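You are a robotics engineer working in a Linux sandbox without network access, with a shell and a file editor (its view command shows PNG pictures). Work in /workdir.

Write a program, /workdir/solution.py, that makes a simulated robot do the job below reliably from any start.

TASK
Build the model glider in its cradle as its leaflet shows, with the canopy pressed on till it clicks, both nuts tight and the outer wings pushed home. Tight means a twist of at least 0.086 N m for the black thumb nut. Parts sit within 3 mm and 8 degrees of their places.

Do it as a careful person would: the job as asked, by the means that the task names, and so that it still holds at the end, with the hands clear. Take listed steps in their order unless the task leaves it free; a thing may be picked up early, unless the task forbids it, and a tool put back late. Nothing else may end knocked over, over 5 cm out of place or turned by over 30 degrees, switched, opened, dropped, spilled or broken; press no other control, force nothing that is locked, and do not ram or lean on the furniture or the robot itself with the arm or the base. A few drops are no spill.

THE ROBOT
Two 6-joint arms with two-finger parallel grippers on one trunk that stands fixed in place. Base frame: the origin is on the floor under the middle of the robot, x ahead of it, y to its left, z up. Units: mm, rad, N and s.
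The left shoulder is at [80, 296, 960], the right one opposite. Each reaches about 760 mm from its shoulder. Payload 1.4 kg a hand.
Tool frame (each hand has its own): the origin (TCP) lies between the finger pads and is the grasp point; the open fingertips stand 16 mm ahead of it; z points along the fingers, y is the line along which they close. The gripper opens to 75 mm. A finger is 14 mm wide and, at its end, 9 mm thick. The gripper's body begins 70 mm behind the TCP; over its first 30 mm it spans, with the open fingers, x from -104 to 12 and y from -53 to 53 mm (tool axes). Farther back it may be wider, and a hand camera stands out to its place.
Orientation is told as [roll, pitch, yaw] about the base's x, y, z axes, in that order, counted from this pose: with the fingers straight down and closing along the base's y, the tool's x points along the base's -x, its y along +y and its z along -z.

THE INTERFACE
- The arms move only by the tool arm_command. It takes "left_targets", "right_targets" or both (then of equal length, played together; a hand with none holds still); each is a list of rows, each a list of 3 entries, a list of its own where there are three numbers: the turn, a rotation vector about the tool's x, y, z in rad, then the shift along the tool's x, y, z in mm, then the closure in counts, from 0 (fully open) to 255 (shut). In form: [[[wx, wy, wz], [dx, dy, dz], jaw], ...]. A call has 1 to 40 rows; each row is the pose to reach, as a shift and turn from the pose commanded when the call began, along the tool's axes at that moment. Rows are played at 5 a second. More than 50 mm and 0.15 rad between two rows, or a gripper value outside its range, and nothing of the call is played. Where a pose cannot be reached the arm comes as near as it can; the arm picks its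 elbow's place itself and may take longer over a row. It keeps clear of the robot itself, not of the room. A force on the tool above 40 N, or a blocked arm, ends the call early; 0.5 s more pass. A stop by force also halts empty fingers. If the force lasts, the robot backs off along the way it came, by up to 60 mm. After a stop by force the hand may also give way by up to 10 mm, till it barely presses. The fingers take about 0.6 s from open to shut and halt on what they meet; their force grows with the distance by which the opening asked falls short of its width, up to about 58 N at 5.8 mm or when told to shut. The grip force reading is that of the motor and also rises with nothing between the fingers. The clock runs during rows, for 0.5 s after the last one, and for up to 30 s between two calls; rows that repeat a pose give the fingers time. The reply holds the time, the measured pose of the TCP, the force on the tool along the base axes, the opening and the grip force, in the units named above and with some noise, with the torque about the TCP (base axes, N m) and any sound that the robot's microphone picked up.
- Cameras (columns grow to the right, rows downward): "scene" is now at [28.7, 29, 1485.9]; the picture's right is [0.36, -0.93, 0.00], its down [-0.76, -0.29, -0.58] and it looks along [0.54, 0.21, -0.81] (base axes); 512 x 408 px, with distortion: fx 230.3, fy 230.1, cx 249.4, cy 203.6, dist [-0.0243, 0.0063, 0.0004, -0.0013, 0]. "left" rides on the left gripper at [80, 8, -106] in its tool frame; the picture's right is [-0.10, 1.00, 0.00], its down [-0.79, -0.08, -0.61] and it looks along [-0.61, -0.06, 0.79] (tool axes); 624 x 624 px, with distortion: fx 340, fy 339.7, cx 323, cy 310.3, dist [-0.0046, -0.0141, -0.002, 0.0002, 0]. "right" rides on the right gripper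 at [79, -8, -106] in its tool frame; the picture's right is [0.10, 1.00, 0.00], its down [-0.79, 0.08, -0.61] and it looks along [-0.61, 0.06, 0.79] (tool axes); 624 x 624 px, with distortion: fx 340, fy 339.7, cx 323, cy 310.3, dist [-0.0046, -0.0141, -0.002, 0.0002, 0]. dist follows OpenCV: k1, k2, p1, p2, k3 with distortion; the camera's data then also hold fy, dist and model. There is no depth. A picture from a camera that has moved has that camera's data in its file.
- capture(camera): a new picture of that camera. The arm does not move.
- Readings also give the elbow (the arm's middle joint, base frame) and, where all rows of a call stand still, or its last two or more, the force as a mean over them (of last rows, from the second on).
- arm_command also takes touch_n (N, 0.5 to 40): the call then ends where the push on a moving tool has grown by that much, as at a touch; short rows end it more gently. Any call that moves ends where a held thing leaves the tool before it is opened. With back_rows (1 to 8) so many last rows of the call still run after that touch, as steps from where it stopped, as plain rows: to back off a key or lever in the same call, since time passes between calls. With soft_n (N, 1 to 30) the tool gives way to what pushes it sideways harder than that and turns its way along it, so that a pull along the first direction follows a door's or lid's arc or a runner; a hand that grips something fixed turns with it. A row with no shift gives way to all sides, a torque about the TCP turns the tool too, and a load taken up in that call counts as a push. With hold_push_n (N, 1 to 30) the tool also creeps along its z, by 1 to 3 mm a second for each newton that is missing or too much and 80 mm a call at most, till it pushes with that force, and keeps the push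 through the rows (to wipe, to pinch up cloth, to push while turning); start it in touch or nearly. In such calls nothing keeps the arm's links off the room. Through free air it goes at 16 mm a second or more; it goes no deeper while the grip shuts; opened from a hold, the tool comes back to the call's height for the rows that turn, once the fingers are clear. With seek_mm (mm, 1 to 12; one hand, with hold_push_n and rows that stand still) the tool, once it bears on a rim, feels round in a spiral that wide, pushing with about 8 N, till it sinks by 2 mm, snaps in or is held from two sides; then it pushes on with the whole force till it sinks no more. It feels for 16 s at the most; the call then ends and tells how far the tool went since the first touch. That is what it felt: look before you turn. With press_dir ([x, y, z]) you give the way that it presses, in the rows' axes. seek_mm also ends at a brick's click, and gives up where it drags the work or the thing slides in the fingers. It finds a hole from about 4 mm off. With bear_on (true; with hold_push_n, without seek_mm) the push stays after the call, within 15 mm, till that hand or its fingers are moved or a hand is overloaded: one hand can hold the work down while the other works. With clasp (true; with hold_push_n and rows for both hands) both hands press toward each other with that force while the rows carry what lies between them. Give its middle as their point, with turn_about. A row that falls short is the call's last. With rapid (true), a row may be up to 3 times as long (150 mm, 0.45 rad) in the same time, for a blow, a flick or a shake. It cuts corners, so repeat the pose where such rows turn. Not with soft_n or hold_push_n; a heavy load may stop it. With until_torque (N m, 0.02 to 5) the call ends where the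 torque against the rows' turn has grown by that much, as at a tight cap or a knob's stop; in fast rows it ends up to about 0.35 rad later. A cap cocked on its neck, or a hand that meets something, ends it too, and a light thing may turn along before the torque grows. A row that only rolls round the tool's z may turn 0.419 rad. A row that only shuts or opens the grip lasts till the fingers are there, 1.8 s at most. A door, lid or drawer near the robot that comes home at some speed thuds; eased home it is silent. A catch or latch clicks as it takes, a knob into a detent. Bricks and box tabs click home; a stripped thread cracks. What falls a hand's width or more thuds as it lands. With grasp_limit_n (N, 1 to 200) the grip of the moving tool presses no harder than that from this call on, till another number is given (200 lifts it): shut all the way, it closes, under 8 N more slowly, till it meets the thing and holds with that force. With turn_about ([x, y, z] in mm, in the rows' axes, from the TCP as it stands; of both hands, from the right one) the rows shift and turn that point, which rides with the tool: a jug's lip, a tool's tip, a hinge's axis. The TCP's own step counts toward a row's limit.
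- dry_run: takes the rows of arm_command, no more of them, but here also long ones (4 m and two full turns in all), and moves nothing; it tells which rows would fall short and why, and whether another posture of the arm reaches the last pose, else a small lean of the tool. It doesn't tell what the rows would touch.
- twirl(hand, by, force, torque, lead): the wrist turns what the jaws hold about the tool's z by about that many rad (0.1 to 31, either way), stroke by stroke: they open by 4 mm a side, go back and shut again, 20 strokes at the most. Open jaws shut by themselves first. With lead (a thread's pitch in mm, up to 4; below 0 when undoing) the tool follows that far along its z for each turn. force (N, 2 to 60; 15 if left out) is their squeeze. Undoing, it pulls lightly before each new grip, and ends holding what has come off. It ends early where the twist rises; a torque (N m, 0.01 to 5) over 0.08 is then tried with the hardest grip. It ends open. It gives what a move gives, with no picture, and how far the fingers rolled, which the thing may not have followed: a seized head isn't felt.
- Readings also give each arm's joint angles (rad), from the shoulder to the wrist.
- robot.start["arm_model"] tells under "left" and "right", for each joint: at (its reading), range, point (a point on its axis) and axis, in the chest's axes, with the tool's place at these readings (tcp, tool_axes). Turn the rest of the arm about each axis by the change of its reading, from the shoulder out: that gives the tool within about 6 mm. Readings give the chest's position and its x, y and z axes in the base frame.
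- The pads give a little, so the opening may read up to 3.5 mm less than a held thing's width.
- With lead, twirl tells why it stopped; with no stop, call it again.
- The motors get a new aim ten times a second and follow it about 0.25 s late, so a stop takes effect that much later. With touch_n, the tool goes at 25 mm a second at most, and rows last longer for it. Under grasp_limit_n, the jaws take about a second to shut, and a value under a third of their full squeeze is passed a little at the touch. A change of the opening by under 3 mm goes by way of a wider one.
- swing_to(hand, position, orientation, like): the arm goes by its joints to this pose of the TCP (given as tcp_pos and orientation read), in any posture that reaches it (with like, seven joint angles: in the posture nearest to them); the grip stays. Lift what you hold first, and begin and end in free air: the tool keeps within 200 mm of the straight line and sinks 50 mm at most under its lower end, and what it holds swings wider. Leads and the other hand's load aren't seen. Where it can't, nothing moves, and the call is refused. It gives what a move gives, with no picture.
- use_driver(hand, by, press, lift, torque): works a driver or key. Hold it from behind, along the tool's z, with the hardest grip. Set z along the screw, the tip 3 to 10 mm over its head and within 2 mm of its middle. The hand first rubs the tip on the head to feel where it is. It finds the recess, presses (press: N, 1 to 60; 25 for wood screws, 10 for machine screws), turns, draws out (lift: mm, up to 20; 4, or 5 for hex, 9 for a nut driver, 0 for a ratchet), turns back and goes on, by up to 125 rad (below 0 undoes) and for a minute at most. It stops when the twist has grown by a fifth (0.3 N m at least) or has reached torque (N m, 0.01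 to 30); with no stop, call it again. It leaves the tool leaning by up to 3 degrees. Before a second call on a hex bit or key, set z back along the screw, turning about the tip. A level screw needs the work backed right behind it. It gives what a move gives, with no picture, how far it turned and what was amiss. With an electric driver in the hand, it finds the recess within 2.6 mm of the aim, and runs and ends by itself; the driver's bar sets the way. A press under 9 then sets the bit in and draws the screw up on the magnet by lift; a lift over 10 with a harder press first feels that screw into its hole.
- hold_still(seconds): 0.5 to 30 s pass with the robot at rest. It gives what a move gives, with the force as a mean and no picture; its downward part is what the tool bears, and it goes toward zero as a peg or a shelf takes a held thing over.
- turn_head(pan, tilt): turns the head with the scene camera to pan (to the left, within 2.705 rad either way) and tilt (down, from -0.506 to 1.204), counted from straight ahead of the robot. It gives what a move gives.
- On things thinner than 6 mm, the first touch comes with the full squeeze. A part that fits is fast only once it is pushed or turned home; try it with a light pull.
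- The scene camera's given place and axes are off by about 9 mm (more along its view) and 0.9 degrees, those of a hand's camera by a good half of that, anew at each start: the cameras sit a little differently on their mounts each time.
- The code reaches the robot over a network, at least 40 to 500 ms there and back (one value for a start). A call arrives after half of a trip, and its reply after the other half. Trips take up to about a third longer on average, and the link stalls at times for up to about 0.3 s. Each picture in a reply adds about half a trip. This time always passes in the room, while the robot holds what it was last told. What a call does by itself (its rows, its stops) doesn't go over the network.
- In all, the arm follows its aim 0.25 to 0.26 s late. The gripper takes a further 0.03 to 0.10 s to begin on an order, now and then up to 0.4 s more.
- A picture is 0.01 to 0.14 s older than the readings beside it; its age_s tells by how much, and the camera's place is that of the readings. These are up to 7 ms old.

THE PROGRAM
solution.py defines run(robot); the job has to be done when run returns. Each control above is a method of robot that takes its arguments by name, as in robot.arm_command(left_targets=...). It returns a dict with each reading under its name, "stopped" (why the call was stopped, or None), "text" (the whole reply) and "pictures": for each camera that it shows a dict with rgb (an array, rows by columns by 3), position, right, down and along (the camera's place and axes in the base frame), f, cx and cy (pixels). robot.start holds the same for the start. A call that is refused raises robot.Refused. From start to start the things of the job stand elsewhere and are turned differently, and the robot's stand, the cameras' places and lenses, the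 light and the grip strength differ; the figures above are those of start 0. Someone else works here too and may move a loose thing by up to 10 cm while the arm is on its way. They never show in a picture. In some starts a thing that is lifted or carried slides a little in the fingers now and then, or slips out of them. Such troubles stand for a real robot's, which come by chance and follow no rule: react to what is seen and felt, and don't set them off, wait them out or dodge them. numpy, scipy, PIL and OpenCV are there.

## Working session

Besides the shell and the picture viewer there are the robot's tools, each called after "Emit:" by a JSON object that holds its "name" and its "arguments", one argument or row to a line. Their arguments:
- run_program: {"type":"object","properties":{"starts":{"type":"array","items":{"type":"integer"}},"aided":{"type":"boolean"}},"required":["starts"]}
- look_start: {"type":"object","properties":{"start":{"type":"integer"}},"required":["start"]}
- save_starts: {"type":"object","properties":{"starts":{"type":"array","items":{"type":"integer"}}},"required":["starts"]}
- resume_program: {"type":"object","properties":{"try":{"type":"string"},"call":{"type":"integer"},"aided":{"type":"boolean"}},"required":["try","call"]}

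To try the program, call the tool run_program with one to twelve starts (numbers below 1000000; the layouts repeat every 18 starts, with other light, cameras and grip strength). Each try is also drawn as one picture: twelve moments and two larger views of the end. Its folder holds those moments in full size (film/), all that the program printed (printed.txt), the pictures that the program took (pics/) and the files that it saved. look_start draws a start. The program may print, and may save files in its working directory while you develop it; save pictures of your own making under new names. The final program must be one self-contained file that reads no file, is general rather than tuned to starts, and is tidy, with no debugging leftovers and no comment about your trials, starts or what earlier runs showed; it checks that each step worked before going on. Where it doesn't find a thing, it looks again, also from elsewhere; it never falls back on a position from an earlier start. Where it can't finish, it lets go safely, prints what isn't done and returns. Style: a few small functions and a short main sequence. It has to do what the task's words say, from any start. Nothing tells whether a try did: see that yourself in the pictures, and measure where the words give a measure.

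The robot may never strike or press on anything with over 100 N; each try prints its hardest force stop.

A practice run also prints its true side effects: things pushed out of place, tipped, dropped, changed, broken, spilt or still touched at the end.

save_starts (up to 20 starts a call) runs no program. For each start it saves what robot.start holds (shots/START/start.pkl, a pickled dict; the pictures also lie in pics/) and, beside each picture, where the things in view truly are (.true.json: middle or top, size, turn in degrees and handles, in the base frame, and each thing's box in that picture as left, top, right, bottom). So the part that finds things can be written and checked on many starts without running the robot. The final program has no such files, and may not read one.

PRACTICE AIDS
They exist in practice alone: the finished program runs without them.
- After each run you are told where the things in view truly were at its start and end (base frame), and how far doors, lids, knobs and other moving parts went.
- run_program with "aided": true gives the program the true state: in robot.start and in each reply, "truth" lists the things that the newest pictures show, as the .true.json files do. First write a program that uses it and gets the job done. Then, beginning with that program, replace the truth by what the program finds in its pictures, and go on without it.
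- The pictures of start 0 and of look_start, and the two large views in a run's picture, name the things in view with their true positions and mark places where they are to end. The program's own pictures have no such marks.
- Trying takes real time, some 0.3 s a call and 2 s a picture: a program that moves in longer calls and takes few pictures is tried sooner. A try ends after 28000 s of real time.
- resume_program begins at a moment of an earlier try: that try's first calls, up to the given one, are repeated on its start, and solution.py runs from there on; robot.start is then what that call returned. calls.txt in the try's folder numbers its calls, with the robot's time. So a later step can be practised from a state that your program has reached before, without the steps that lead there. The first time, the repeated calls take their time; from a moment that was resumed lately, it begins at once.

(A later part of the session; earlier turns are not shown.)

```bash
cd /workdir && cat src/60_skills.py src/70_main.py
```

```text
# ---------------------------------------------------------------- checking by sight

def refit(bench, thing, picture, sigma, least, pivot=None):
    """Fits the thing to the picture, if that bears out at least this share of its outline. Returns the share, or else 0."""
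    before = thing.pose
    support = fit([picture], thing, sigma, bench.things, pivot) * getattr(thing, 'dullness', 1)
    show(bench, thing, [picture], before, support)  #dev
    if support < least:
        thing.put(before, thing.parent)
    return support * (support >= least)


def fit_loose(bench, part, picture, shift, turn):
    """Notes just where a loose part lies, if the picture shows it about where it was."""
    holders = [part.holder] if part.on_holder else []
    for holder in holders:
        holder.put(holder.pose, part)
    part.place, slant = part.lying, 0.3 if part.rest is part.upright else 2
    pivot = pose(part.middle, rz(heading(part.pose @ inv(part.rest))))
    found = refit(bench, part, picture, spread((shift, shift, 1.5), (slant, slant, turn)), 0.45, pivot)
    for holder in holders:
        holder.put(part.lying @ holder.place, None)
    return found


def check_loose(bench, arm, part, shift, turn):
    """Notes just where a loose part lies, as this arm sees it. False if the arm had to go elsewhere to see it."""
    here = arm.joints
    for elsewhere in bench.look_around(arm, part.middle, bench.obstacles(part), 2):
        if fit_loose(bench, part, arm.picture, *((4, 4) if elsewhere else (shift, turn))):
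            if elsewhere:
                bench.travel(arm, here)
            return not elsewhere
        if bench.spot(arm.picture, part, SURE):
            raise Trouble(f'the {part.name} lies elsewhere')
    part.forget()
    raise Trouble(f'the {part.name} is not where it was')


def chain(body):
    """The body and all that it sits on, from the bottom up."""
    return chain(body.parent) + [body] if body else []


def check_body(bench, body, picture, near):
    """Notes just where the body stands, and what it sits on, as this arm sees them around a point. False if it does not show."""
    base, *parts = chain(body)
    for thing in (base, *parts):
        thing.place = thing.anchor
    seen = refit(bench, base, picture, spread(1.8, 0.3), 0.3, pose(near))
    if seen < 0.55:
        seen = refit(bench, base, picture, spread((5, 5, 3), (0.3, 0.3, 0.8)), max(seen + 0.15, 0.45), pose(near)) or seen
    for part in parts:
        roll = 2.5 if part is not body and body.name == 'wing centre' else 0.6
        seen = refit(bench, part, picture, spread((0.5, 0.5, 0.3), (roll, 0.15, 50 / part.shape.radius)), 0.35, part.pose)
    return seen > 0


def check_heading(bench, plate, picture):
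    """Notes how far a plate is turned within the play of its stud and pin."""
    for _ in range(2):
        check_body(bench, plate.body, picture, plate.middle)
        refit(bench, plate, picture, spread(0.5, (0.3, 0.3, 1.5)), 0.45)
        plate.place = plate.anchor = plate.seat @ pose(turn=rz(heading(plate.place)))
    say('HEADING', plate.name, '%.1f' % np.degrees(heading(plate.place)), loud=True)  #dev


def check_held(bench, arm, picture, steady=False):
    """Notes just how the part sits in the fingers, where it may have slid or swung. False if the picture should show it there and does not."""
    part, closing = arm.load, arm.pose[:3, 1]
    level = unit(np.cross(closing, UP))
    pivot = pose(apply(arm.pose, (0, 0, 10)), np.c_[level, closing, np.cross(level, closing)])
    part.place, start = part.anchor, arm.pose @ part.anchor
    support, likely = refit(bench, part, picture, spread((1.1, 0.5, 1.1), (1.2, 1.5, 1)), 0.33, pivot), part.place
    swings = [0, 0.25, -0.25, 0.5, -0.5, 0.8, -0.8] if part.shape.radius > 40 and not support else [0]
    for swing in swings * (support < (0.33 if steady else 0.7)):
        part.put(pivot @ pose(turn=ry(swing)) @ inv(pivot) @ start, arm)
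        better = refit(bench, part, picture, spread((2 + part.shape.radius / 30, 0.7, 4), (part.roll, 8, 2)), max(support + 0.18, 0.55), pivot)
        if better:
            support, likely, part.anchor = better, part.place, part.place
    part.place = likely
    hidden = picture.shows(apply(part.pose, part.shape.skin), bench.obstacles(part)).mean() < 0.15
    picture.cover([part])
    return support > 0 or hidden


def check_seat(bench, part):
    """Looks, if need be from several sides, whether the part sits at its seat. If not, notes where it is."""
    arm, before = bench.nearest_arm(part.middle), part.place
    seat = min(raised(part.seat, -THREAD * ('nut' in part.name)) @ part.turns, key=lambda seat: separation(seat, before))
    for _ in bench.look_around(arm, part.middle, [], 3):
        part.place = seat
        check_body(bench, part.body, arm.picture, part.middle)
        seen = refit(bench, part, arm.picture, spread(0.6 + 2.5 * abs(part.way), 1.5), 0.45)
        offset = to_step(inv(seat) @ part.place)
        say('SEATED?', part.name, '%.2f' % seen, fmt(offset * (1, 1, 1, 57, 57, 57)), loud=True)  #dev
        if seen and norm(offset[:3]) < 2.2 and norm(offset[3:]) < 0.07:
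            part.place = part.anchor = seat @ pose(turn=rz(offset[5]))
            return
    part.place = before
    if not refit(bench, part, arm.picture, spread(5, 6), 0.55):
        part.forget()
    elif not (part.hole is not None and norm((part.place @ part.hole - seat @ part.hole)[:2, 3]) < 3):
        part.put(part.pose, None)
        part.rest = part.pose
    raise Trouble(f'the {part.name} is not at its seat')


# ---------------------------------------------------------------- taking and placing

DOWNWARD = np.array([0.0, 0, -1])


def lift(arm):
    """Raises the hand straight up, or, at the end of its reach, from the shoulder."""
    start = arm.pose
    try:
        for height in (8, 30):
            arm.line_to(raised(start, height), 6)
            note('lift', arm, raised(start, height))  #dev
    except OutOfReach:
        arm.follow([arm.joints - (0, 0.06, 0, 0, 0, 0)])


def draw_out(arm):
    """Lifts the held part. If it sticks in a level socket, it is drawn out of that first."""
    if arm.load.engaged and not arm.load.way[2]:
        arm.line_to(pose(arm.load.entry[2]) @ arm.pose, 6)
    lift(arm)


def straddle(bench, part, arm, grip):
    """Brings the open fingers, by sight, round the part where it lies."""
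    bench.travel(arm, arm.solve(raised(part.lying @ grip.tool, 50)))
    in_view = check_loose(bench, arm, part, 4, 4)
    if hindrance(arm, part, grip, part.lying, LIFT, bench.obstacles(part)) == np.inf:
        raise Trouble(f'there is no room to take the {part.name} that way')
    part.grips = [other._replace(cost=other.cost + 0.8 * (separation(other.tool, grip.tool) < 12)) for other in part.grips]
    arm.open_to(grip.width + ROOM + 4)
    arm.poise(raised(part.pose @ grip.tool, 18), DOWNWARD, 1.5, 2)
    if in_view and not check_loose(bench, arm, part, 1.5, 1.5):
        arm.poise(raised(part.pose @ grip.tool, 18), DOWNWARD, 1.5, 2)
    arm.open_to(grip.width + ROOM)
    arm.poise(part.pose @ grip.tool, DOWNWARD, 0.7, 4)


def grasp(bench, part, arm, grip):
    """Shuts the fingers on the part where it lies."""
    straddle(bench, part, arm, grip)
    arm.open_to(grip.width - part.squeeze)
    note('shut %.1f' % grip.width, arm, part.pose @ grip.tool)  #dev
    if not (arm.holds and -5 < arm.width - grip.width < 2):
        part.forget()
        raise Trouble(f'the fingers missed the {part.name}')
    if not part.engaged:
        part.origin = Site(part.lying, part.rest)
    off_centre = apply(inv(arm.pose), (part.pose @ grip.tool)[:3, 3])[1]
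    part.put(pose(-off_centre * arm.pose[:3, 1]) @ part.pose, arm)
    arm.load, part.anchor, part.grasped = part, part.place, part.place


def take(bench, part, arm, grip):
    grasp(bench, part, arm, grip)
    draw_out(arm)
    if not check_held(bench, arm, arm.look()):
        raise Trouble(f'the {part.name} does not sit in the fingers as it should')


def outlook(bench, arm, tool, body, near):
    """The joints, for the tool somewhere above that pose, from which the camera sees the most of the body around a point."""
    points = np.vstack([apply(thing.pose, thing.shape.points[thing.shape.colour != '']) for thing in chain(body)])
    weights, picture, views = np.exp(-0.5 * (norm(points - near, axis=1) / 40) ** 2), copy(arm.picture), []
    for shift in product((0, -35, 35, -70, 70), (0, -35, 35, -70, 70), (25, 55, 85)):
        picture.camera = pose(shift) @ tool @ arm.mount
        views.append((norm(shift) / 300 - np.average(picture.shows(points), weights=weights), shift))
    for _, shift in sorted(views):
        joints = arm.solve(pose(shift) @ tool)
        if leeway(joints) > 0.04 and bench.clearance(arm, joints) > 10:
            say('outlook', shift, '%.2f' % _)  #dev
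            return joints
    return arm.solve(raised(tool, 25))


def bring(bench, arm, socket):
    """Brings the held part, by sight, to just before its socket."""
    part, near = arm.load, socket.pose[:3, 3]
    bench.travel(arm, outlook(bench, arm, socket.tool(arm, socket.depth + 12), socket.body, near))
    if not check_held(bench, arm, arm.look()) or part.slid and not can_bring(bench, arm, socket.pose, LIFT):
        raise Trouble(f'the {part.name} has slid in the fingers')
    if not check_body(bench, socket.body, arm.picture, near):
        raise Trouble(f'the {socket.body.name} does not show in its place')
    bench.travel(arm, arm.solve(raised(socket.tool(arm, socket.depth + 12), 25)))
    arm.line_to(socket.tool(arm, socket.depth + 12))


def let_go(arm, body):
    if arm.load:
        arm.load.put(arm.load.pose, body)
        arm.play([arm.joints])
    arm.load = None
    arm.open_to(arm.width + 3 + ROOM)
    note('open', arm)  #dev
    lift(arm)
    arm.open_to(75)


def watch(bench, arm, socket, footing, steady):
    """Looks at the held part and at its socket, whose base stands about at this footing.
    Returns how far the part has yet to go in, how it is off to the side, and whether it is as good as in line."""
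    base = chain(socket.body)[0]
    base.place = footing
    seen = check_held(bench, arm, arm.look(), steady)
    refit(bench, base, arm.picture, spread(0.9, 0.05), 0.5, socket.pose)
    offset = (arm.load.pose - socket.pose)[:3, 3]
    left, aside = -offset @ socket.inward, offset - socket.inward * (offset @ socket.inward)
    turned = norm(to_step(inv(socket.pose) @ arm.load.pose)[3:])
    return left, aside, seen and left > -7 and turned < 0.3 and norm(aside) < 8 and not (steady and abs(aside[2]) > 4.5)


def insert(bench, arm, socket):
    """Feeds the held part into its socket and pushes it home. Where it sticks, it is stirred in ever wider rings,
    the widest along the camera's line of sight. False if it does not go in."""
    sideways = unit(np.cross(socket.inward, socket.pose[:3, 3] - arm.picture.eye))
    axes, footing = np.array([0.85 * sideways, 1.2 * np.cross(sideways, socket.inward)]), chain(socket.body)[0].place
    centre = socket.tool(arm, socket.depth + 7)
    arm.stir(centre, axes)
    trim, least, stalls, drift, home, inside = pose((centre - arm.pose)[:3, 3]), np.inf, 0, 0, False, False
    note('trim', arm, centre)  #dev
    while stalls < 8:
        left, aside, in_line = watch(bench, arm, socket, footing, inside)
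        least, stalls = (left, 0) if left < least - 1.2 else (least, stalls + 1)
        say('PECK', arm.load.name, fmt(aside), 'st', stalls, 'left %.1f' % left, '' if in_line else 'ASTRAY', loud=True)  #dev
        if not in_line:
            break
        home = left < (min(2.5 + 0.5 * stalls, 4.5, socket.depth / 2) if socket.push else 0.4 * socket.depth)
        inside = home or left < socket.depth - 4
        if home and (stalls > 1 or not socket.push or arm.clicked):
            break
        drift = np.clip(drift * (stalls > 0) - 0.7 * aside * (left < socket.depth + 1.5), -5, 5)
        push = np.interp(stalls, (0, 1), (4.5, socket.push)) if home else 4.5 if inside else 3.5 + 0.2 * stalls
        centre = socket.tool(arm, left - push, aside if inside else drift)
        arm.stir(trim @ centre, axes * (1.2 + 0.55 * stalls * (not home)))
        note('stir', arm, centre)  #dev
    if not home:
        draw_out(arm)
    return home


def put_in(bench, arm, socket):
    """Puts the held part into the socket."""
    for _ in range(3):
        bring(bench, arm, socket)
        if insert(bench, arm, socket):
            return
    raise Trouble(f'the {arm.load.name} does not go in')


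def set_down(bench, arm, site):
    """Sets the held part down, on the table or on its holder. If it has swung too far for that, the touch turns it back."""
    part = arm.load
    if part.name == 'fin' and site.rest is part.upright:
        slot = min((pose(), pose(SPARE_SLOT)), key=lambda slot: separation(part.holder.pose @ slot, site.pose))
        part.holder.anchor = part.holder.place
        put_in(bench, arm, Socket(part.holder, slot, part.depth, DOWNWARD, 0))
    else:
        as_held = not part.slid or can_bring(bench, arm, site.pose, LIFT)
        tool = site.pose @ inv(part.place if as_held else part.grasped)
        droop = np.subtract(*(apply(where, part.shape.corners)[:, 2].min() for where in (site.pose, tool @ part.place)))
        bench.travel(arm, arm.solve(raised(tool, 35 + max(droop, 0))))
        check_held(bench, arm, arm.look())
        part.place = part.place if as_held else part.grasped
        arm.poise(raised(site.pose @ inv(part.place), 3), DOWNWARD, 0.8)
        arm.line_to(raised(site.pose @ inv(part.place), -0.7))
    let_go(arm, None)
    part.rest = site.rest
    check_loose(bench, arm, part, 2, 2)


def nudge(bench, part, arm, grip, goal):
    """Slides a holder a little way, by the part that stands in it."""
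    shift = (goal - part.pose)[:3, 3] * (1, 1, 0)
    grasp(bench, part, arm, grip)
    part.holder.put(part.holder.pose, part)
    for tool in [pose(share * shift) @ arm.pose for share in np.linspace(0, 1, 5)[1:]]:
        arm.line_to(tool)
    part.holder.put(part.holder.pose, None)
    let_go(arm, None)
    check_loose(bench, arm, part, 2, 3)


def poke(bench, plate, poses):
    """Pushes the tailplane through these poses, with the shut fingers on its leading edge."""
    arm, tools = plan_poke(bench, plate, poses)
    bench.travel(arm, arm.solve(raised(tools[0], 50)))
    arm.open_to(0)
    arm.poise(tools[0], DOWNWARD, 1.5, 2)
    arm.glide(tools[1:])
    note('poked', arm, tools[-1])  #dev
    arm.line_to(pose(-8 * poses[-1][:3, 0]) @ tools[-1])
    lift(arm)
    arm.open_to(75)
    return arm


def wrench(bench, plate, plan):
    """Turns the tailplane on its rails, with one finger at its leading edge and one at its trailing edge."""
    _, arm, grip, end = plan
    say('WRENCH', arm.name, '%.1f' % _, fmt(to_step(grip.tool @ pose(turn=DOWN)) * (1, 1, 1, 57, 57, 57), 0), fmt(to_step(inv(plate.pose) @ end), 2), loud=True)  #dev
    straddle(bench, plate, arm, grip)
    start, step = plate.pose, to_step(inv(plate.pose) @ end)
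    tools = [pose(turn=rz(angle)) @ grip.tool for angle in np.sign(step[5]) * np.arange(0, 1, 0.04)]
    slack = sum(gaps(hand_at(arm, start @ tool, 75), [plate], 1)[1] > 0 for tool in tools[:15])
    arm.glide([*(start @ tool for tool in tools[1:slack]), *(start @ from_step(share * step) @ tools[slack] for share in np.linspace(0, 1, 20))])
    note('wrenched %d' % slack, arm, end @ tools[slack])  #dev
    arm.glide([end @ tool for tool in tools[slack::-1]])
    lift(arm)


def turn_on_rails(bench, plate, goal):
    """Turns the tailplane, where it lies too far off to be grasped, until it is at the goal."""
    plate.origin, way = Site(plate.lying, plate.rest), np.sign(heading(inv(plate.lying) @ goal))
    for _ in range(5):
        if way * heading(inv(plate.lying) @ goal) < 0.1:
            return
        plan = plan_wrench(bench, plate, goal)
        if plan:
            wrench(bench, plate, plan)
            arm, plate.place = plan.arm, plan.goal
        else:
            rail = pose((0, 20 * way, 0))
            poses = [plate.lying @ rail @ pose(turn=rz(way * angle)) @ inv(rail) for angle in np.linspace(0, 0.25, 15)]
            arm, plate.place = poke(bench, plate, poses), poses[-1]
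        check_loose(bench, arm, plate, 5, 8)
        say('WRENCHED', fmt(to_step(inv(goal) @ plate.pose), 2), loud=True)  #dev


def check_askew(bench, plate):
    """Notes how the tailplane hangs on its stud, where it leans on the pin until it drops home."""
    arm, middle = bench.nearest_arm(plate.goal[:3, 3]), plate.goal[:3, 3]
    leans = [TAIL_HOLE @ pose((0, 0, 4), rz(angle) @ ry(-0.1) @ rx(-0.2 * np.tanh(angle / 0.4))) @ inv(TAIL_HOLE) for angle in np.arange(-1.4, 1.5, 0.2)]
    for _ in bench.look_around(arm, middle, [], 3):
        plate.forget()
        check_body(bench, plate.body, arm.picture, middle)
        finds = []
        for lean in (pose(), *leans):
            plate.put(plate.goal @ lean, plate.body)
            finds.append((fit([arm.picture], plate, spread((1, 1, 2), (5, 4, 7)), bench.things, plate.pose @ TAIL_HOLE), plate.place))
        plate.place = max(finds, key=lambda find: find[0])[1]
        if refit(bench, plate, arm.picture, spread(1, 2), 0.55):
            say('TWIST', '%.2f' % max(find[0] for find in finds), fmt(to_step(inv(plate.seat) @ plate.place) * (1, 1, 1, 57, 57, 57), 0), loud=True)  #dev
            return
    plate.forget()
    raise Trouble(f'the {plate.name} is not on its stud')


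def press(bench, plate, start, end):
    """Twists the tailplane between these angles, with the fingertips on top of it, so that it drops onto the pin."""
    _, arm, grip, _ = plan_press(bench, plate, start, end)
    say('PRESS', arm.name, fmt(to_step(grip.tool @ pose(turn=DOWN)) * (1, 1, 1, 57, 57, 57), 0), loud=True)  #dev
    bench.travel(arm, arm.solve(raised(plate.goal @ swivel(start) @ grip.tool, 45)))
    check_body(bench, plate.body, arm.look(), plate.middle)
    arm.open_to(grip.width + ROOM)
    arm.poise(raised(plate.goal @ swivel(start) @ grip.tool, PIN + 4), DOWNWARD, 1.5, 2)
    for angle in np.linspace(start, end, 5):
        arm.stir(raised(plate.goal @ swivel(angle) @ grip.tool, -1.5), np.eye(3)[:2] * 2.2, 2 * DOWNWARD)
        note('twist %.2f' % angle, arm)  #dev
    arm.play([arm.joints])
    lift(arm)
    arm.open_to(75)


def twist_home(bench, plate):
    """Brings the tailplane round its stud and down over its pin."""
    for _ in range(6):
        check_askew(bench, plate)
        if separation(plate.place, plate.seat, 30) < 2.8:
            return
        start = heading(plate.place)
        end = np.copysign(0.12, -start)
        if abs(start) > 0.22:
            poke(bench, plate, [plate.goal @ swivel(angle) for angle in np.linspace(start, end, 38)])
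        else:
            press(bench, plate, start, end)


def swing(arm, arc, end):
    """Turns the open hand round a nut, to that pose of the arc."""
    start, step = np.argmin([separation(tool, arm.pose) for tool in arc]), max(1, len(arc) // 8)
    arm.glide([*(raised(arc[k], 3.5) for k in range(start, end, step if end > start else -step)), raised(arc[end], 1.5), arc[end]], 110)
    for _ in range(2):
        if separation(arm.pose, arc[end], 30) > 2:
            arm.line_to(arc[end])
    if separation(arm.pose, arc[end], 30) > 6:
        raise Trouble(f'the {arm.name} hand has caught on something')


def reach_for(bench, nut, arm, stroke):
    """Brings the open fingers round the nut on its stud. Returns how far it has yet to go down."""
    easiest = stroke[leeway(arm.solve_roughly(raised(nut.goal @ stroke, 40))).argmax()]
    bench.travel(arm, arm.solve(raised(nut.goal @ easiest, 35)))
    check_body(bench, nut.body, arm.look(), nut.goal[:3, 3])
    if not refit(bench, nut, arm.picture, spread((0.7, 0.7, 4), 1), 0.35):
        nut.forget()
        raise Trouble(f'the {nut.name} is not on its stud')
    arm.open_to(28)
    arm.poise(raised(nut.goal @ easiest, 2 - THREAD), DOWNWARD, 1, 2)
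    return np.clip(nut.place[2, 3] - nut.seat[2, 3] + THREAD, 0, THREAD)


def turn_nut(nut, arm, arc, sink=0, **options):
    """Takes the nut at the arc's start and turns it toward the arc's end. Returns the turns, and False if a twist ended them."""
    swing(arm, arc, 0)
    arm.open_to(0)
    note('shut', arm, arc[0])  #dev
    if not 14 < arm.width < 19:
        raise Trouble(f'the fingers missed the {nut.name}')
    before = arm.pose
    ran_on = arm.glide(raised(arc[[*range(1, len(arc)), -1]], -sink), **options)
    turns = heading(before @ inv(arm.pose)) / (2 * np.pi)
    note('turned %.2f %d' % (turns, not ran_on), arm, arc[-1])  #dev
    arm.open_to(27)
    return turns, ran_on


def leave_nut(arm, arc):
    swing(arm, raised(arc, 1.5), leeway(arm.solve_roughly(raised(arc, 40))).argmax())
    let_go(arm, None)


def tighten(bench, nut):
    """Turns the nut down its stud, stroke by stroke, until it has thrice withstood a good twist."""
    arm, stroke = plan_strokes(bench, nut)
    slack, total, stops = reach_for(bench, nut, arm, stroke), 0, 0
    say('stroke', arm.name, len(stroke), fmt(to_step(stroke[0])), 'slack %.1f' % slack, loud=True)  #dev
    while stops < 3:
        if total > slack + 4.5:
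            raise Trouble(f'the {nut.name} does not come tight')
        arc = raised(nut.goal @ stroke, 0.5 * max(slack - total, 0) - THREAD)
        options = dict(stride=17, until_torque=0.25) if stops else dict(sink=2 * (slack - total > 3), until_torque=0.15)
        turns, ran_on = turn_nut(nut, arm, arc, **options)
        total, stops = total + turns, 0 if ran_on else 1 if turns > 0.1 else stops + 1
    say('turned %.2f' % total, loud=True)  #dev
    leave_nut(arm, arc)
    nut.place = raised(nut.seat, -THREAD)
    check_heading(bench, bench.parts[nut.clamps], arm.look())


def ease(bench, nut):
    """Undoes the nut by about half a turn."""
    arm, stroke = plan_strokes(bench, nut)
    reach_for(bench, nut, arm, stroke)
    arc = raised(nut.goal @ stroke[::-1], -THREAD)
    for _ in range(1 + 20 // len(arc)):
        turn_nut(nut, arm, arc, stride=17)
    leave_nut(arm, arc)


def set_straight(bench, plate):
    """Turns a plate that is loose on its stud and pin, by shutting the fingers square on it."""
    plan = best_plan(bench.arms, plate, plate.goal, plate.goal[None], LIFT, bench.obstacles(plate))
    if not plan:
        raise OutOfReach(f'neither arm can take hold of the {plate.name}')
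    _, arm, grip, _ = plan
    bench.travel(arm, arm.solve(raised(plate.goal @ grip.tool, 45)))
    check_body(bench, plate.body, arm.look(), plate.middle)
    arm.open_to(grip.width + ROOM)
    arm.poise(plate.goal @ grip.tool, DOWNWARD, 0.7, 4)
    arm.open_to(0)
    note('squared', arm, plate.goal @ grip.tool)  #dev
    let_go(arm, None)
    check_heading(bench, plate, arm.look())
# ---------------------------------------------------------------- the job

def shift_to_reach(bench, part, in_the_way=False):
    """Moves the part elsewhere, if it is in the way or cannot go to its seat well from where it lies. False if it stays."""
    plan = plan_stopover(bench, part, in_the_way)
    if plan: say('STOPOVER', part.name, plan.arm and plan.arm.name, '%.1f' % plan.cost, fmt(to_step(inv(part.pose) @ plan.goal if not plan.arm else plan.goal), 1), loud=True)  #dev
    if plan and not plan.arm:
        with suppress(OutOfReach):
            turn_on_rails(bench, part, plan.goal)
    elif plan and part.name == 'fin' and separation(plan.goal, part.pose) < 60:
        nudge(bench, part, plan.arm, plan.grip, plan.goal)
    elif plan:
        take(bench, part, plan.arm, plan.grip)
        set_down(bench, plan.arm, Site(plan.goal, pose((0, 0, TABLE)) if part.holder and part.name != 'fin' else part.upright))
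    return plan is not None


def find_way(bench, part):
    """A plan that takes the part to its seat. If need be, the part or a neighbour of it is moved first."""
    def plan_way():
        return best_plan(bench.arms, part, part.lying, part.goal @ part.seatings, part.entry, bench.obstacles(part))

    plan = plan_way()
    if (not plan or plan.cost > AWKWARD) and shift_to_reach(bench, part):
        plan = plan_way()
    if plan:
        return plan
    neighbours = [other for other in bench.parts.values() if other is not part and other.parent is None and other.place is not None and not other.holder]
    for other in sorted(neighbours, key=lambda other: min(norm(other.middle - where[:3, 3]) for where in (part.pose, part.goal)))[:2]:
        if shift_to_reach(bench, other, in_the_way=True):
            break
    raise Trouble(f'neither arm can bring the {part.name} to its seat')


def put_on(bench, part):
    """Takes the part and puts it on the glider."""
    plan = find_way(bench, part)
    arm, seating = plan.arm, inv(part.goal) @ plan.goal
    say('PLAN', part.name, plan.arm.name, '%.1f' % plan.cost, fmt(to_step(plan.grip.tool @ pose(turn=DOWN)) * (1, 1, 1, 57, 57, 57), 0), 'askew %.2f' % heading(seating) if seating[2, 3] > 1 else '', loud=True)  #dev
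    take(bench, part, arm, plan.grip)
    arm.clicked = False
    put_in(bench, arm, Socket(part.body, part.seat @ seating, part.depth - seating[2, 3], part.way, part.push * (seating[2, 3] < 1)))
    if part.name == 'canopy' and not arm.clicked:
        part.push += 4
        raise Trouble('the canopy has not clicked')
    let_go(arm, part.body)
    part.place = part.seat @ seating


def fasten(bench, nut):
    """Tightens the nut. If that clamps the wing centre askew, eases the nut, sets the centre straight and tightens anew."""
    plate = bench.parts[nut.clamps]
    tighten(bench, nut)
    for _ in range(2):
        if plate.name == 'wing centre' and abs(heading(plate.place)) > 0.014:
            ease(bench, nut)
            with suppress(OutOfReach):
                set_straight(bench, plate)
            tighten(bench, nut)


def assemble(bench, part):
    """Mounts the part, and checks that it sits."""
    if part.parent is None:
        put_on(bench, part)
    if 'nut' in part.name:
        fasten(bench, part)
    if part.name == 'tailplane':
        twist_home(bench, part)
    check_seat(bench, part)


def free_hands(bench):
    """Puts back what a hand still holds, and takes the hands off the work."""
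    for arm in bench.arms:
        if not arm.holds:
            arm.lose_load()
        if arm.load:
            draw_out(arm)
            set_down(bench, arm, arm.load.origin)
        elif arm.jaw:
            let_go(arm, None)


def find_again(bench, part):
    """Looks for a lost part: at its seat, if it has been in hand, and then all over the table."""
    if part.grasped is not None:
        part.put(part.goal, part.body)
        with suppress(Trouble):
            check_seat(bench, part)
    if part.place is None:
        bench.survey([part])


def persist(step, bench, part, tries):
    """Does a step. After a trouble, frees the hands, looks for the part if need be, and tries anew."""
    for _ in range(tries):
        try:
            free_hands(bench)
            if part.place is None:
                find_again(bench, part)
            return step(bench, part)
        except Trouble as trouble:
            say('TROUBLE', part.name, trouble, loud=True)  #dev
            last = trouble
            if 'could not be found' in str(trouble):
                break
    raise last


def get_ready(bench):
    """Finds the cradle and the parts, and moves those parts that would be hard to get at later."""
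    bench.find_cradle()
    for arm in bench.arms:
        arm.renew_aim()
    for arm in bench.arms:
        bench.calibrate(arm)
    bench.survey(list(bench.parts.values()))
    bench.stand_place = bench.parts['fin'].holder.pose
    snapshot(bench, 'surveyed')  #dev
    for name in ('battery', 'weight', 'canopy', 'wing nut', 'tail nut', 'pod', 'fin', 'tailplane'):
        with suppress(Trouble):
            persist(shift_to_reach, bench, bench.parts[name], 3)


def withdraw(bench):
    """Parks the arms. A part that will not go back to where it was is laid on the table."""
    for _ in range(4):
        with suppress(Trouble):
            free_hands(bench)
            for arm in bench.arms:
                bench.travel_alone(arm, bench.parking(arm))
            return
        for part in (arm.load for arm in bench.arms if arm.load):
            for spot in free_spots(bench, part)[:1]:
                part.origin = Site(*2 * [pose(spot) @ part.standing(part.pose[:3, :3])])


def run(robot):
    bench = Bench(robot)
    to_do = list(bench.parts.values())
    try:
        get_ready(bench)
        while to_do:
            persist(assemble, bench, to_do[0], 10)
            snapshot(bench, to_do[0].name)  #dev
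            to_do.pop(0)
    except Trouble as trouble:
        print(f'Stopped, as {trouble}. Not done:', ', '.join(part.name for part in to_do))
        say('STOPPED', trouble, loud=True)  #dev
    withdraw(bench)
```

```bash
cd /workdir && cat src/00_head.py src/10_geometry.py src/30_vision.py
```

```text
"""Builds the model glider in its cradle, in the order of its leaflet. Units: mm, rad, N."""
import re
from collections import namedtuple
from contextlib import suppress
from copy import copy
from itertools import islice, pairwise, product

import cv2
import numpy as np
from numpy.lib.stride_tricks import sliding_window_view
from numpy.linalg import norm
from scipy.ndimage import maximum_filter1d
from scipy.optimize import least_squares
from scipy.spatial import ConvexHull
from scipy.spatial.transform import Rotation

TABLE = 740.0
WORKSPACE = (160, 740), (-520, 620)
# ---------------------------------------------------------------- geometry

def rx(a):
    return np.array([[1, 0, 0], [0, np.cos(a), -np.sin(a)], [0, np.sin(a), np.cos(a)]])


def ry(a):
    return np.array([[np.cos(a), 0, np.sin(a)], [0, 1, 0], [-np.sin(a), 0, np.cos(a)]])


def rz(a):
    return np.array([[np.cos(a), -np.sin(a), 0], [np.sin(a), np.cos(a), 0], [0, 0, 1]])


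def pose(position=(0, 0, 0), turn=np.eye(3)):
    matrix = np.eye(4)
    matrix[:3, :3], matrix[:3, 3] = turn, position
    return matrix


def inv(matrix):
    return pose(-matrix[:3, :3].T @ matrix[:3, 3], matrix[:3, :3].T)


def apply(matrix, points):
    return np.asarray(points, float) @ matrix[:3, :3].T + matrix[:3, 3]


def from_step(step):
    """The pose that a shift and a rotation vector stand for."""
    return pose(step[:3], Rotation.from_rotvec(step[3:6]).as_matrix())


def to_step(matrix):
    return np.r_[matrix[:3, 3], Rotation.from_matrix(matrix[:3, :3]).as_rotvec()]


def heading(matrix):
    return np.arctan2(matrix[1, 0] - matrix[0, 1], matrix[0, 0] + matrix[1, 1])


def raised(matrix, height):
    return pose((0, 0, height)) @ matrix


def unit(vectors):
    return vectors / (norm(vectors, axis=-1, keepdims=True) + 1e-9)


def spread(shift, turn):
    """Standard deviations of a pose, from mm and degrees."""
    return np.r_[np.ones(3) * shift, np.ones(3) * np.radians(turn)]


class Shape:
    """Convex solids (colour, corners) and flat marks (colour, outline, normal), sampled along their edges and faces.
    A solid without a colour is known only roughly: it hides and hinders, but its edges are not looked for."""

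    def __init__(self, solids, marks=()):
        self.solids, self.marks = solids, marks
        self.corners = np.vstack([item[1] for item in (*solids, *marks)])
        self.low, self.high = self.corners.min(0), self.corners.max(0)
        self.middle = (self.low + self.high) / 2
        self.radius = norm(self.corners - self.middle, axis=1).max()
        hulls = [ConvexHull(corners) for _, corners in solids]
        planes = [np.unique(hull.equations.round(4), axis=0) for hull in hulls]
        self.planes, self.first = np.vstack(planes), np.cumsum([0] + [len(p) for p in planes[:-1]])
        self.sample_edges(hulls)
        self.sample_faces(hulls)
        self.probes = np.vstack([self.corners, self.points[::max(2, len(self.points) // 350)], self.skin[:200]])

    def sample_edges(self, hulls):
        edges, base = [], 0
        for (colour, corners), hull in zip(self.solids, hulls):
            for i, k in np.argwhere(hull.neighbors > np.arange(len(hull.neighbors))[:, None]):
                one, other = hull.equations[[i, hull.neighbors[i, k]], :3]
                if one @ other < 0.9999:
                    edges.append((*(base + np.delete(hull.simplices[i], k)), one, other, one + other, one @ other < 0.6, colour))
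            base += len(corners)
        for colour, corners, normal in self.marks:
            for k, corner in enumerate(corners):
                inward = corners.mean(0) - corner
                edges.append((base + k, base + (k + 1) % len(corners), normal, normal, inward, True, colour))
            base += len(corners)
        start, end, *traits = map(np.array, zip(*edges))
        length = norm(self.corners[end] - self.corners[start], axis=1)
        count = np.maximum(1, np.round(length / np.clip(self.radius / 30, 0.7, 2))).astype(int)
        self.start, self.end, self.length = (np.repeat(v, count) for v in (start, end, length / count))
        self.normal1, self.normal2, self.outward, self.sharp, self.colour = (np.repeat(v, count, axis=0) for v in traits)
        self.share = np.concatenate([(np.arange(n) + 0.5) / n for n in count])[:, None]
        self.points = self.corners[self.start] * (1 - self.share) + self.corners[self.end] * self.share
        self.along = unit(self.corners[self.end] - self.corners[self.start])

    def sample_faces(self, hulls, count=500):
        random = np.random.default_rng(0)
        faces = np.vstack([hull.points[hull.simplices] for hull in hulls])
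        area = norm(np.cross(faces[:, 1] - faces[:, 0], faces[:, 2] - faces[:, 0]), axis=1)
        chosen = random.choice(len(faces), count, p=area / area.sum())
        self.skin = np.einsum('nk,nkd->nd', random.dirichlet((1, 1, 1), count), faces[chosen])
        self.skin_normal = np.vstack([hull.equations[:, :3] for hull in hulls])[chosen]
        self.skin_colour = np.repeat([colour for colour, _ in self.solids], [len(h.simplices) for h in hulls])[chosen]

    def distance(self, points):
        """A lower bound of each point's distance from the solids, negative inside."""
        return np.maximum.reduceat(points @ self.planes[:, :3].T + self.planes[:, 3], self.first, axis=1).min(1)

    def gap(self, points, most):
        """How near the points come to the solids, if nearer than the most."""
        near = points[((points > self.low - most) & (points < self.high + most)).all(1)]
        return min(self.distance(near).min(), most) if len(near) else most

    def hides(self, points, eye, grow):
        """Which points the solids, grown by so much, hide from the eye."""
        ray = eye - points
        nearest = np.clip(((self.middle - points) * ray).sum(1) / (ray * ray).sum(1), 0, 1)
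        near = norm(points + nearest[:, None] * ray - self.middle, axis=1) < self.radius + 3
        room = grow - points[near] @ self.planes[:, :3].T - self.planes[:, 3]
        rate = ray[near] @ self.planes[:, :3].T + 1e-9
        enter = np.maximum.reduceat(np.where(rate < 0, room / rate, 0), self.first, axis=1)
        leave = np.minimum.reduceat(np.where(rate > 0, room / rate, 1), self.first, axis=1)
        near[near] = (np.maximum(enter, 0) < leave).any(1)
        return near

    def outline(self, eye):
        """The edge samples that show from the eye, and which of them lie on the silhouette."""
        one, other = (((eye - self.points) * normal).sum(1) for normal in (self.normal1, self.normal2))
        shown = np.flatnonzero(np.where(self.sharp, np.maximum(one, other) > 0, one * other < 0) & (self.colour != ''))
        shown = shown[~self.hides(self.points[shown], eye, -0.15)]
        return shown, (one * other < 0)[shown]


class Thing:
    """A rigid body. Its place is given in its parent's frame, or in the base frame if it has none.
    Its anchor is the place that each new look at it starts from."""
    berth = 0  # how much farther than from other things the hands keep from it

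    def __init__(self, name, shape, place=None, parent=None):
        self.name, self.shape, self.place, self.parent, self.anchor = name, shape, place, parent, place

    @property
    def pose(self):
        return self.parent.pose @ self.place if self.parent else self.place

    @property
    def middle(self):
        return apply(self.pose, self.shape.middle)

    def put(self, where, parent):
        self.parent, self.place = parent, from_step(to_step(inv(parent.pose) @ where if parent else where))

    def rides_on(self, other):
        return self is other or (self.parent is not None and self.parent.rides_on(other))
# ---------------------------------------------------------------- vision

class Picture:
    """A picture with its camera's pose, its colours balanced on the green mat."""

    def __init__(self, shot, camera):
        self.camera, self.maps = camera, {}
        self.matrix = np.array([[shot['f'], 0, shot['cx']], [0, shot['fy'], shot['cy']], [0, 0, 1]])
        self.dist = np.array(shot['dist'], float)
        self.rgb = shot['rgb'].astype('f4')
        hue, saturation, value = cv2.split(cv2.cvtColor(self.rgb, cv2.COLOR_RGB2HSV))
        mat = (abs(hue - 145) < 30) & (abs(saturation - 0.37) < 0.17) & (value > 40)
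        gain = COLOURS['mat'][0] / np.median(self.rgb[mat], axis=0) if mat.mean() > 0.02 else np.ones(3)
        self.tint, self.light = tint_and_light(cv2.GaussianBlur(self.rgb, (0, 0), 0.6) * gain.astype('f4'))
        self.free = np.pad(np.ones(np.array(mat.shape) - 12, 'u1'), 6)

    @property
    def eye(self):
        return self.camera[:3, 3]

    def cover(self, things):
        """Leaves out the part of the picture that these things take up."""
        for thing in things:
            for _, corners in thing.shape.solids[:1 if thing.name in ('left', 'right') else None]:
                outline = cv2.convexHull(self.project(apply(thing.pose, corners)).clip(-3000, 3000).round().astype('i4'))
                cv2.fillConvexPoly(self.free, outline, 0)
                cv2.polylines(self.free, [outline], True, 0, 6)

    def project(self, points):
        local = (points - self.eye) @ self.camera[:3, :3]
        x, y = (local[..., k] / np.maximum(local[..., 2], 1e-3) for k in (0, 1))
        k1, k2, p1, p2, _ = self.dist
        r2 = np.minimum(x * x + y * y, 2.5)
        radial = 1 + k1 * r2 + k2 * r2 * r2
        u, v = x * radial + 2 * p1 * x * y + p2 * (r2 + 2 * x * x), y * radial + p1 * (r2 + 2 * y * y) + 2 * p2 * x * y
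        return np.stack([u, v], -1) * np.diag(self.matrix)[:2] + self.matrix[:2, 2]

    def is_free(self, pixels):
        at = np.clip(pixels.round(), 0, np.array(self.free.shape[::-1]) - 1).astype(int)
        return self.free[at[..., 1], at[..., 0]] > 0

    def shows(self, points, blockers=(), grow=0.4):
        shown = self.is_free(self.project(points))
        for thing in blockers:
            into = inv(thing.pose)
            shown[shown] = ~thing.shape.hides(apply(into, points[shown]), apply(into, self.eye), grow)
        return shown

    def likeness(self, colour):
        """For each pixel, from 0 to 1, how well it suits the colour."""
        if colour not in self.maps:
            rgb, tolerance, darkest, lightest = COLOURS[colour]
            off_tint = norm(self.tint - tint_and_light(np.array(rgb, 'f4'))[0], axis=-1) / tolerance
            off_light = (self.light - np.clip(self.light, np.log(darkest + 10), np.log(lightest + 10))) / 0.15
            self.maps[colour] = np.exp(-0.5 * (off_tint ** 2 + off_light ** 2)).astype('f4')
        return self.maps[colour]

    def suits(self, colours, pixels):
        """The likeness at rows of pixels, each row for its own colour."""
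        result = np.zeros(pixels.shape[:2], 'f4')
        for colour in set(colours):
            result[colours == colour] = pick(self.likeness(colour), pixels[colours == colour])
        return result


def camera_pose(shot):
    return pose(shot['position'], Rotation.from_matrix(np.c_[shot['right'], shot['down'], shot['along']]).as_matrix())


def tint_and_light(rgb):
    return (rgb + 12) / (rgb + 12).sum(-1, keepdims=True), np.log(rgb.max(-1) + 10)


def pick(image, pixels, kind=cv2.INTER_LINEAR):
    return cv2.remap(image, pixels.astype('f4'), None, kind, borderMode=cv2.BORDER_REPLICATE)


def trace(picture, thing, scene):
    """The thing's edge samples that the picture should show: points, pixels, outward normals in the picture,
    their shift per mm of the point's shift, lengths in pixels, colours, and which lie on the silhouette."""
    shape, where = thing.shape, thing.pose
    index, rim = shape.outline(apply(inv(where), picture.eye))
    points = apply(where, shape.points[index])
    shown = picture.shows(points, [other for other in scene if other is not thing])
    index, rim, points = index[shown], rim[shown], points[shown]
    pixels = picture.project(points)
    slope = np.stack([(picture.project(points + 0.01 * axis) - pixels) / 0.01 for axis in np.eye(3)], 2)
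    along, outward = (np.einsum('nij,nj->ni', slope, v[index] @ where[:3, :3].T) for v in (shape.along, shape.outward))
    normal = unit(along[:, ::-1] * (1, -1))
    normal *= np.where((normal * outward).sum(1) < 0, -1, 1)[:, None]
    length = norm(along, axis=1) * shape.length[index]
    return points, pixels, normal, np.einsum('ni,nij->nj', normal, slope), length, shape.colour[index], rim, index


def edge_profile(picture, pixels, normal, colours, reach):
    """Along each normal, in half pixels out to the reach: the picture's gradient, and from 0 to 1 how much it looks like that edge."""
    offsets = np.arange(-reach - 0.5, reach + 0.6, 0.5)
    line = pixels[:, None] + offsets[:, None] * normal[:, None]
    across = (normal[:, ::-1] * (1, -1))[:, None]
    rgb = sum(pick(picture.rgb, line + k * across, cv2.INTER_CUBIC) for k in (-1, 0, 1)) / 3
    gradient = norm(rgb[:, 2:] - rgb[:, :-2], axis=2)
    inside = picture.suits(colours, line[:, 1:-1] - 1.8 * normal[:, None])
    peak = gradient >= maximum_filter1d(gradient, 5, axis=1)
    strength = np.maximum(gradient - 3, 0)
    return gradient, peak * strength / (strength + 8) * (0.3 + 0.7 * inside)


def gather(pictures, things, scene, pivot, reach):
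    """For all shown edge samples: their outward shift in pixels per step of the pivot, their weights and their profiles."""
    rows = []
    for picture, thing in product(pictures, things):
        points, pixels, normal, slope, length, colours, rim, _ = trace(picture, thing, scene)
        if len(points):
            shift = np.c_[slope @ pivot[:3, :3], np.cross(points - pivot[:3, 3], slope) @ pivot[:3, :3], rim]
            rows.append((shift, np.minimum(length, 4), *edge_profile(picture, pixels, normal, colours, reach)))
    return [np.concatenate(column) for column in zip(*rows)]


def coarse_step(shift, weight, likely, sigma, reach):
    """The step that lays the most edge samples on likely edges, by an annealed random search."""
    random = np.random.default_rng(0)
    rows = random.choice(len(weight), 250, p=weight / weight.sum())
    shift, likely = shift[rows, :6], likely[rows]
    steps = random.normal(size=(3000, 6)) * sigma * random.uniform(0.3, 1.3, (3000, 1))
    for blur in np.geomspace(max(reach / 8, 1.2), 0.8, 5):
        near = np.exp(-0.5 * (np.arange(-6, 6.1, 0.5) / blur) ** 2)
        padded = np.pad(likely, ((0, 0), (13, 13)))
        table = (sliding_window_view(padded, len(near), axis=1) * near).max(2)
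        at = np.clip(np.rint(2 * (steps @ shift.T + reach) + 1).astype(int), 0, table.shape[1] - 1)
        score = 60 * table[np.arange(len(rows)), at].mean(1) - 0.5 * ((steps / sigma) ** 2).sum(1)
        best = steps[np.argsort(-score)[:60]]
        scatter = np.linalg.inv(6 * shift.T @ shift / len(rows) / blur ** 2 + np.diag(4 / sigma ** 2))
        steps = np.vstack([best, np.repeat(best, 16, 0) + random.normal(size=(960, 6)) @ np.linalg.cholesky(scatter).T])
    return best[0]


def nearest_edges(gradient, likely, reach):
    """For each profile, the offset of its likeliest edge near the middle, and how likely that is."""
    offsets = np.arange(-reach, reach + 0.1, 0.5)
    at = 1 + (likely * np.exp(-0.5 * (offsets / (0.55 * reach)) ** 2))[:, 1:-1].argmax(1)
    before, here, after = (gradient[np.arange(len(at)), at + k] for k in (-1, 0, 1))
    fraction = np.clip(0.25 * (before - after) / np.minimum(before + after - 2 * here, -1e-6), -0.25, 0.25)
    return offsets[at] + fraction, likely[np.arange(len(at)), at]


def fit(pictures, thing, sigma, scene, pivot=None):
    """Moves the thing, with all that rides on it, until its edges lie on those in the pictures. Sigma tells how far off
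    it may be, along and about the pivot's axes. Returns the share of its outline that the pictures bear out."""
    things = [other for other in scene if other.rides_on(thing)]
    pivot = pose(thing.middle, thing.pose[:3, :3]) if pivot is None else pivot
    grip, step = inv(pivot) @ thing.pose, np.zeros(7)
    prior = np.diag(np.r_[sigma, 0.25] ** -2.0)
    for stage, reach in enumerate((2, 0, 4, 3, 2.5, 2.5)):
        reach = reach or np.clip(np.ceil(2.5 * np.percentile(norm(shift[:, :6] * sigma, axis=1), 80)), 5, 40)
        rows = gather(pictures, things, scene, pivot @ from_step(step), reach)
        if not rows or rows[1].sum() < 25:
            return 0.0
        shift, weight, gradient, likely = rows
        if stage == 1:
            step[:6] = coarse_step(shift, weight, likely, sigma, reach)
        elif stage > 1:
            offset, sure = nearest_edges(gradient, likely, reach)
            offset, change = offset - shift[:, 6] * step[6], np.zeros(7)
            for _ in range(4):
                miss = offset - shift @ change
                trust = weight * sure / (1 + (miss / (reach / 4)) ** 2) ** 2 / (1 + weight.sum() / 1200)
                change = np.linalg.solve(shift.T * trust @ shift + prior, shift.T @ (trust * offset) - prior @ step)
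            step += change
        thing.put(pivot @ from_step(step) @ grip, thing.parent)
    return float(np.average(np.minimum(sure / 0.5, 1) * np.exp(-0.5 * (miss / 0.9) ** 2), weights=weight))


def colour_scores(picture, shape, poses):
    """For each pose, how well the faces' colours show within the outline and not just outside of it."""
    skin = np.flatnonzero((shape.skin_colour != '') & (shape.distance(shape.skin) > -0.2))[:110]
    edge = np.random.default_rng(0).choice(np.flatnonzero((shape.normal1 != shape.normal2).any(1) & (shape.colour != '')), 260)
    turns, shifts = poses[:, :3, :3], poses[:, None, :3, 3]
    view = unit(np.einsum('nji,nj->ni', turns, picture.eye - poses[:, :3, 3]) - shape.middle)
    margin = 2 + 2 * norm(picture.eye - poses[0, :3, 3]) / picture.matrix[0, 0]
    facing = np.maximum(shape.skin_normal[skin] @ view.T, 0)
    on_rim = (shape.normal1[edge] @ view.T) * (shape.normal2[edge] @ view.T) < 0
    inside, outside = (picture.project(points @ turns.transpose(0, 2, 1) + shifts).transpose(1, 0, 2)
                       for points in (shape.skin[skin], shape.points[edge] + margin * unit(shape.outward[edge])))
    within = np.where(picture.is_free(inside), picture.suits(shape.skin_colour[skin], inside), 0.3)
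    beyond = np.where(picture.is_free(outside), picture.suits(shape.colour[edge], outside), 0.3)
    return (within * facing).sum(0) / (facing.sum(0) + 1e-6) * (1 - (beyond * on_rim).sum(0) / (on_rim.sum(0) + 1e-6))


def level_poses(places, rest):
    """The resting pose, turned about the vertical and shifted, for rows of (x, y, heading)."""
    poses = np.tile(np.eye(4), (len(places), 1, 1))
    poses[:, :3, :3], poses[:, :2, 3] = Rotation.from_euler('z', places[:, 2:]).as_matrix(), places[:, :2]
    return poses @ rest


def guesses(picture, shape, rest, blockers, count=3):
    """The likeliest few poses of a shape that rests so somewhere on the table, judged by colours."""
    random, middle = np.random.default_rng(0), apply(rest, shape.middle)
    rest, pitch = pose(-middle * (1, 1, 0)) @ rest, np.clip(shape.radius / 5, 3, 12)
    upward = (shape.skin_normal @ rest[2, :3] > 0.5) & (shape.distance(shape.skin) > -0.2)
    colour = max(COLOURS, key=list(shape.skin_colour[upward]).count)
    height = apply(rest, shape.skin[upward & (shape.skin_colour == colour)])[:, 2].mean()
    grid = np.array(list(product(np.arange(*WORKSPACE[0], pitch), np.arange(*WORKSPACE[1], pitch), [height])))
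    grid = grid[picture.shows(grid)]
    size = int(np.clip(shape.radius * picture.matrix[0, 0] / (picture.eye[2] - TABLE) / 2, 1, 15))
    near_mat = cv2.dilate(picture.likeness('mat'), np.ones((4 * size + 9,) * 2))
    promise = cv2.blur(picture.likeness(colour), (size, size)) * near_mat
    promise = promise[tuple(picture.project(grid).round().astype(int).T[::-1])] * picture.shows(grid, blockers, 3.0)
    seeds = grid[np.argsort(-promise)[:min(500, (promise > 0.15).sum())], :2]
    if not len(seeds):
        return []
    places = np.c_[seeds[random.integers(len(seeds), size=3000)], random.uniform(-np.pi, np.pi, 3000)]
    scale = np.array([pitch, pitch, 0.25])
    for shrink in (1, 0.6, 0.35, 0.2, 0):
        scores = colour_scores(picture, shape, level_poses(places, rest))
        order = np.argsort(-scores)
        cells = np.floor(places[order] / (scale * (3, 3, 2) * max(shrink, 0.6)))
        best = order[np.sort(np.unique(cells, axis=0, return_index=True)[1])][:60]
        places = np.repeat(places[best], 12, 0)
        places[np.arange(len(places)) % 12 > 0] += random.normal(size=(11 * len(best), 3)) * scale * shrink
    found = []
    for where, score in zip(level_poses(places[::12], rest), scores[best]):
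        if score > 0.2 and all(norm(apply(where, shape.corners) - apply(other, shape.corners), axis=1).max() > shape.radius for other in found):
            found.append(where)
    return found[:count]
```

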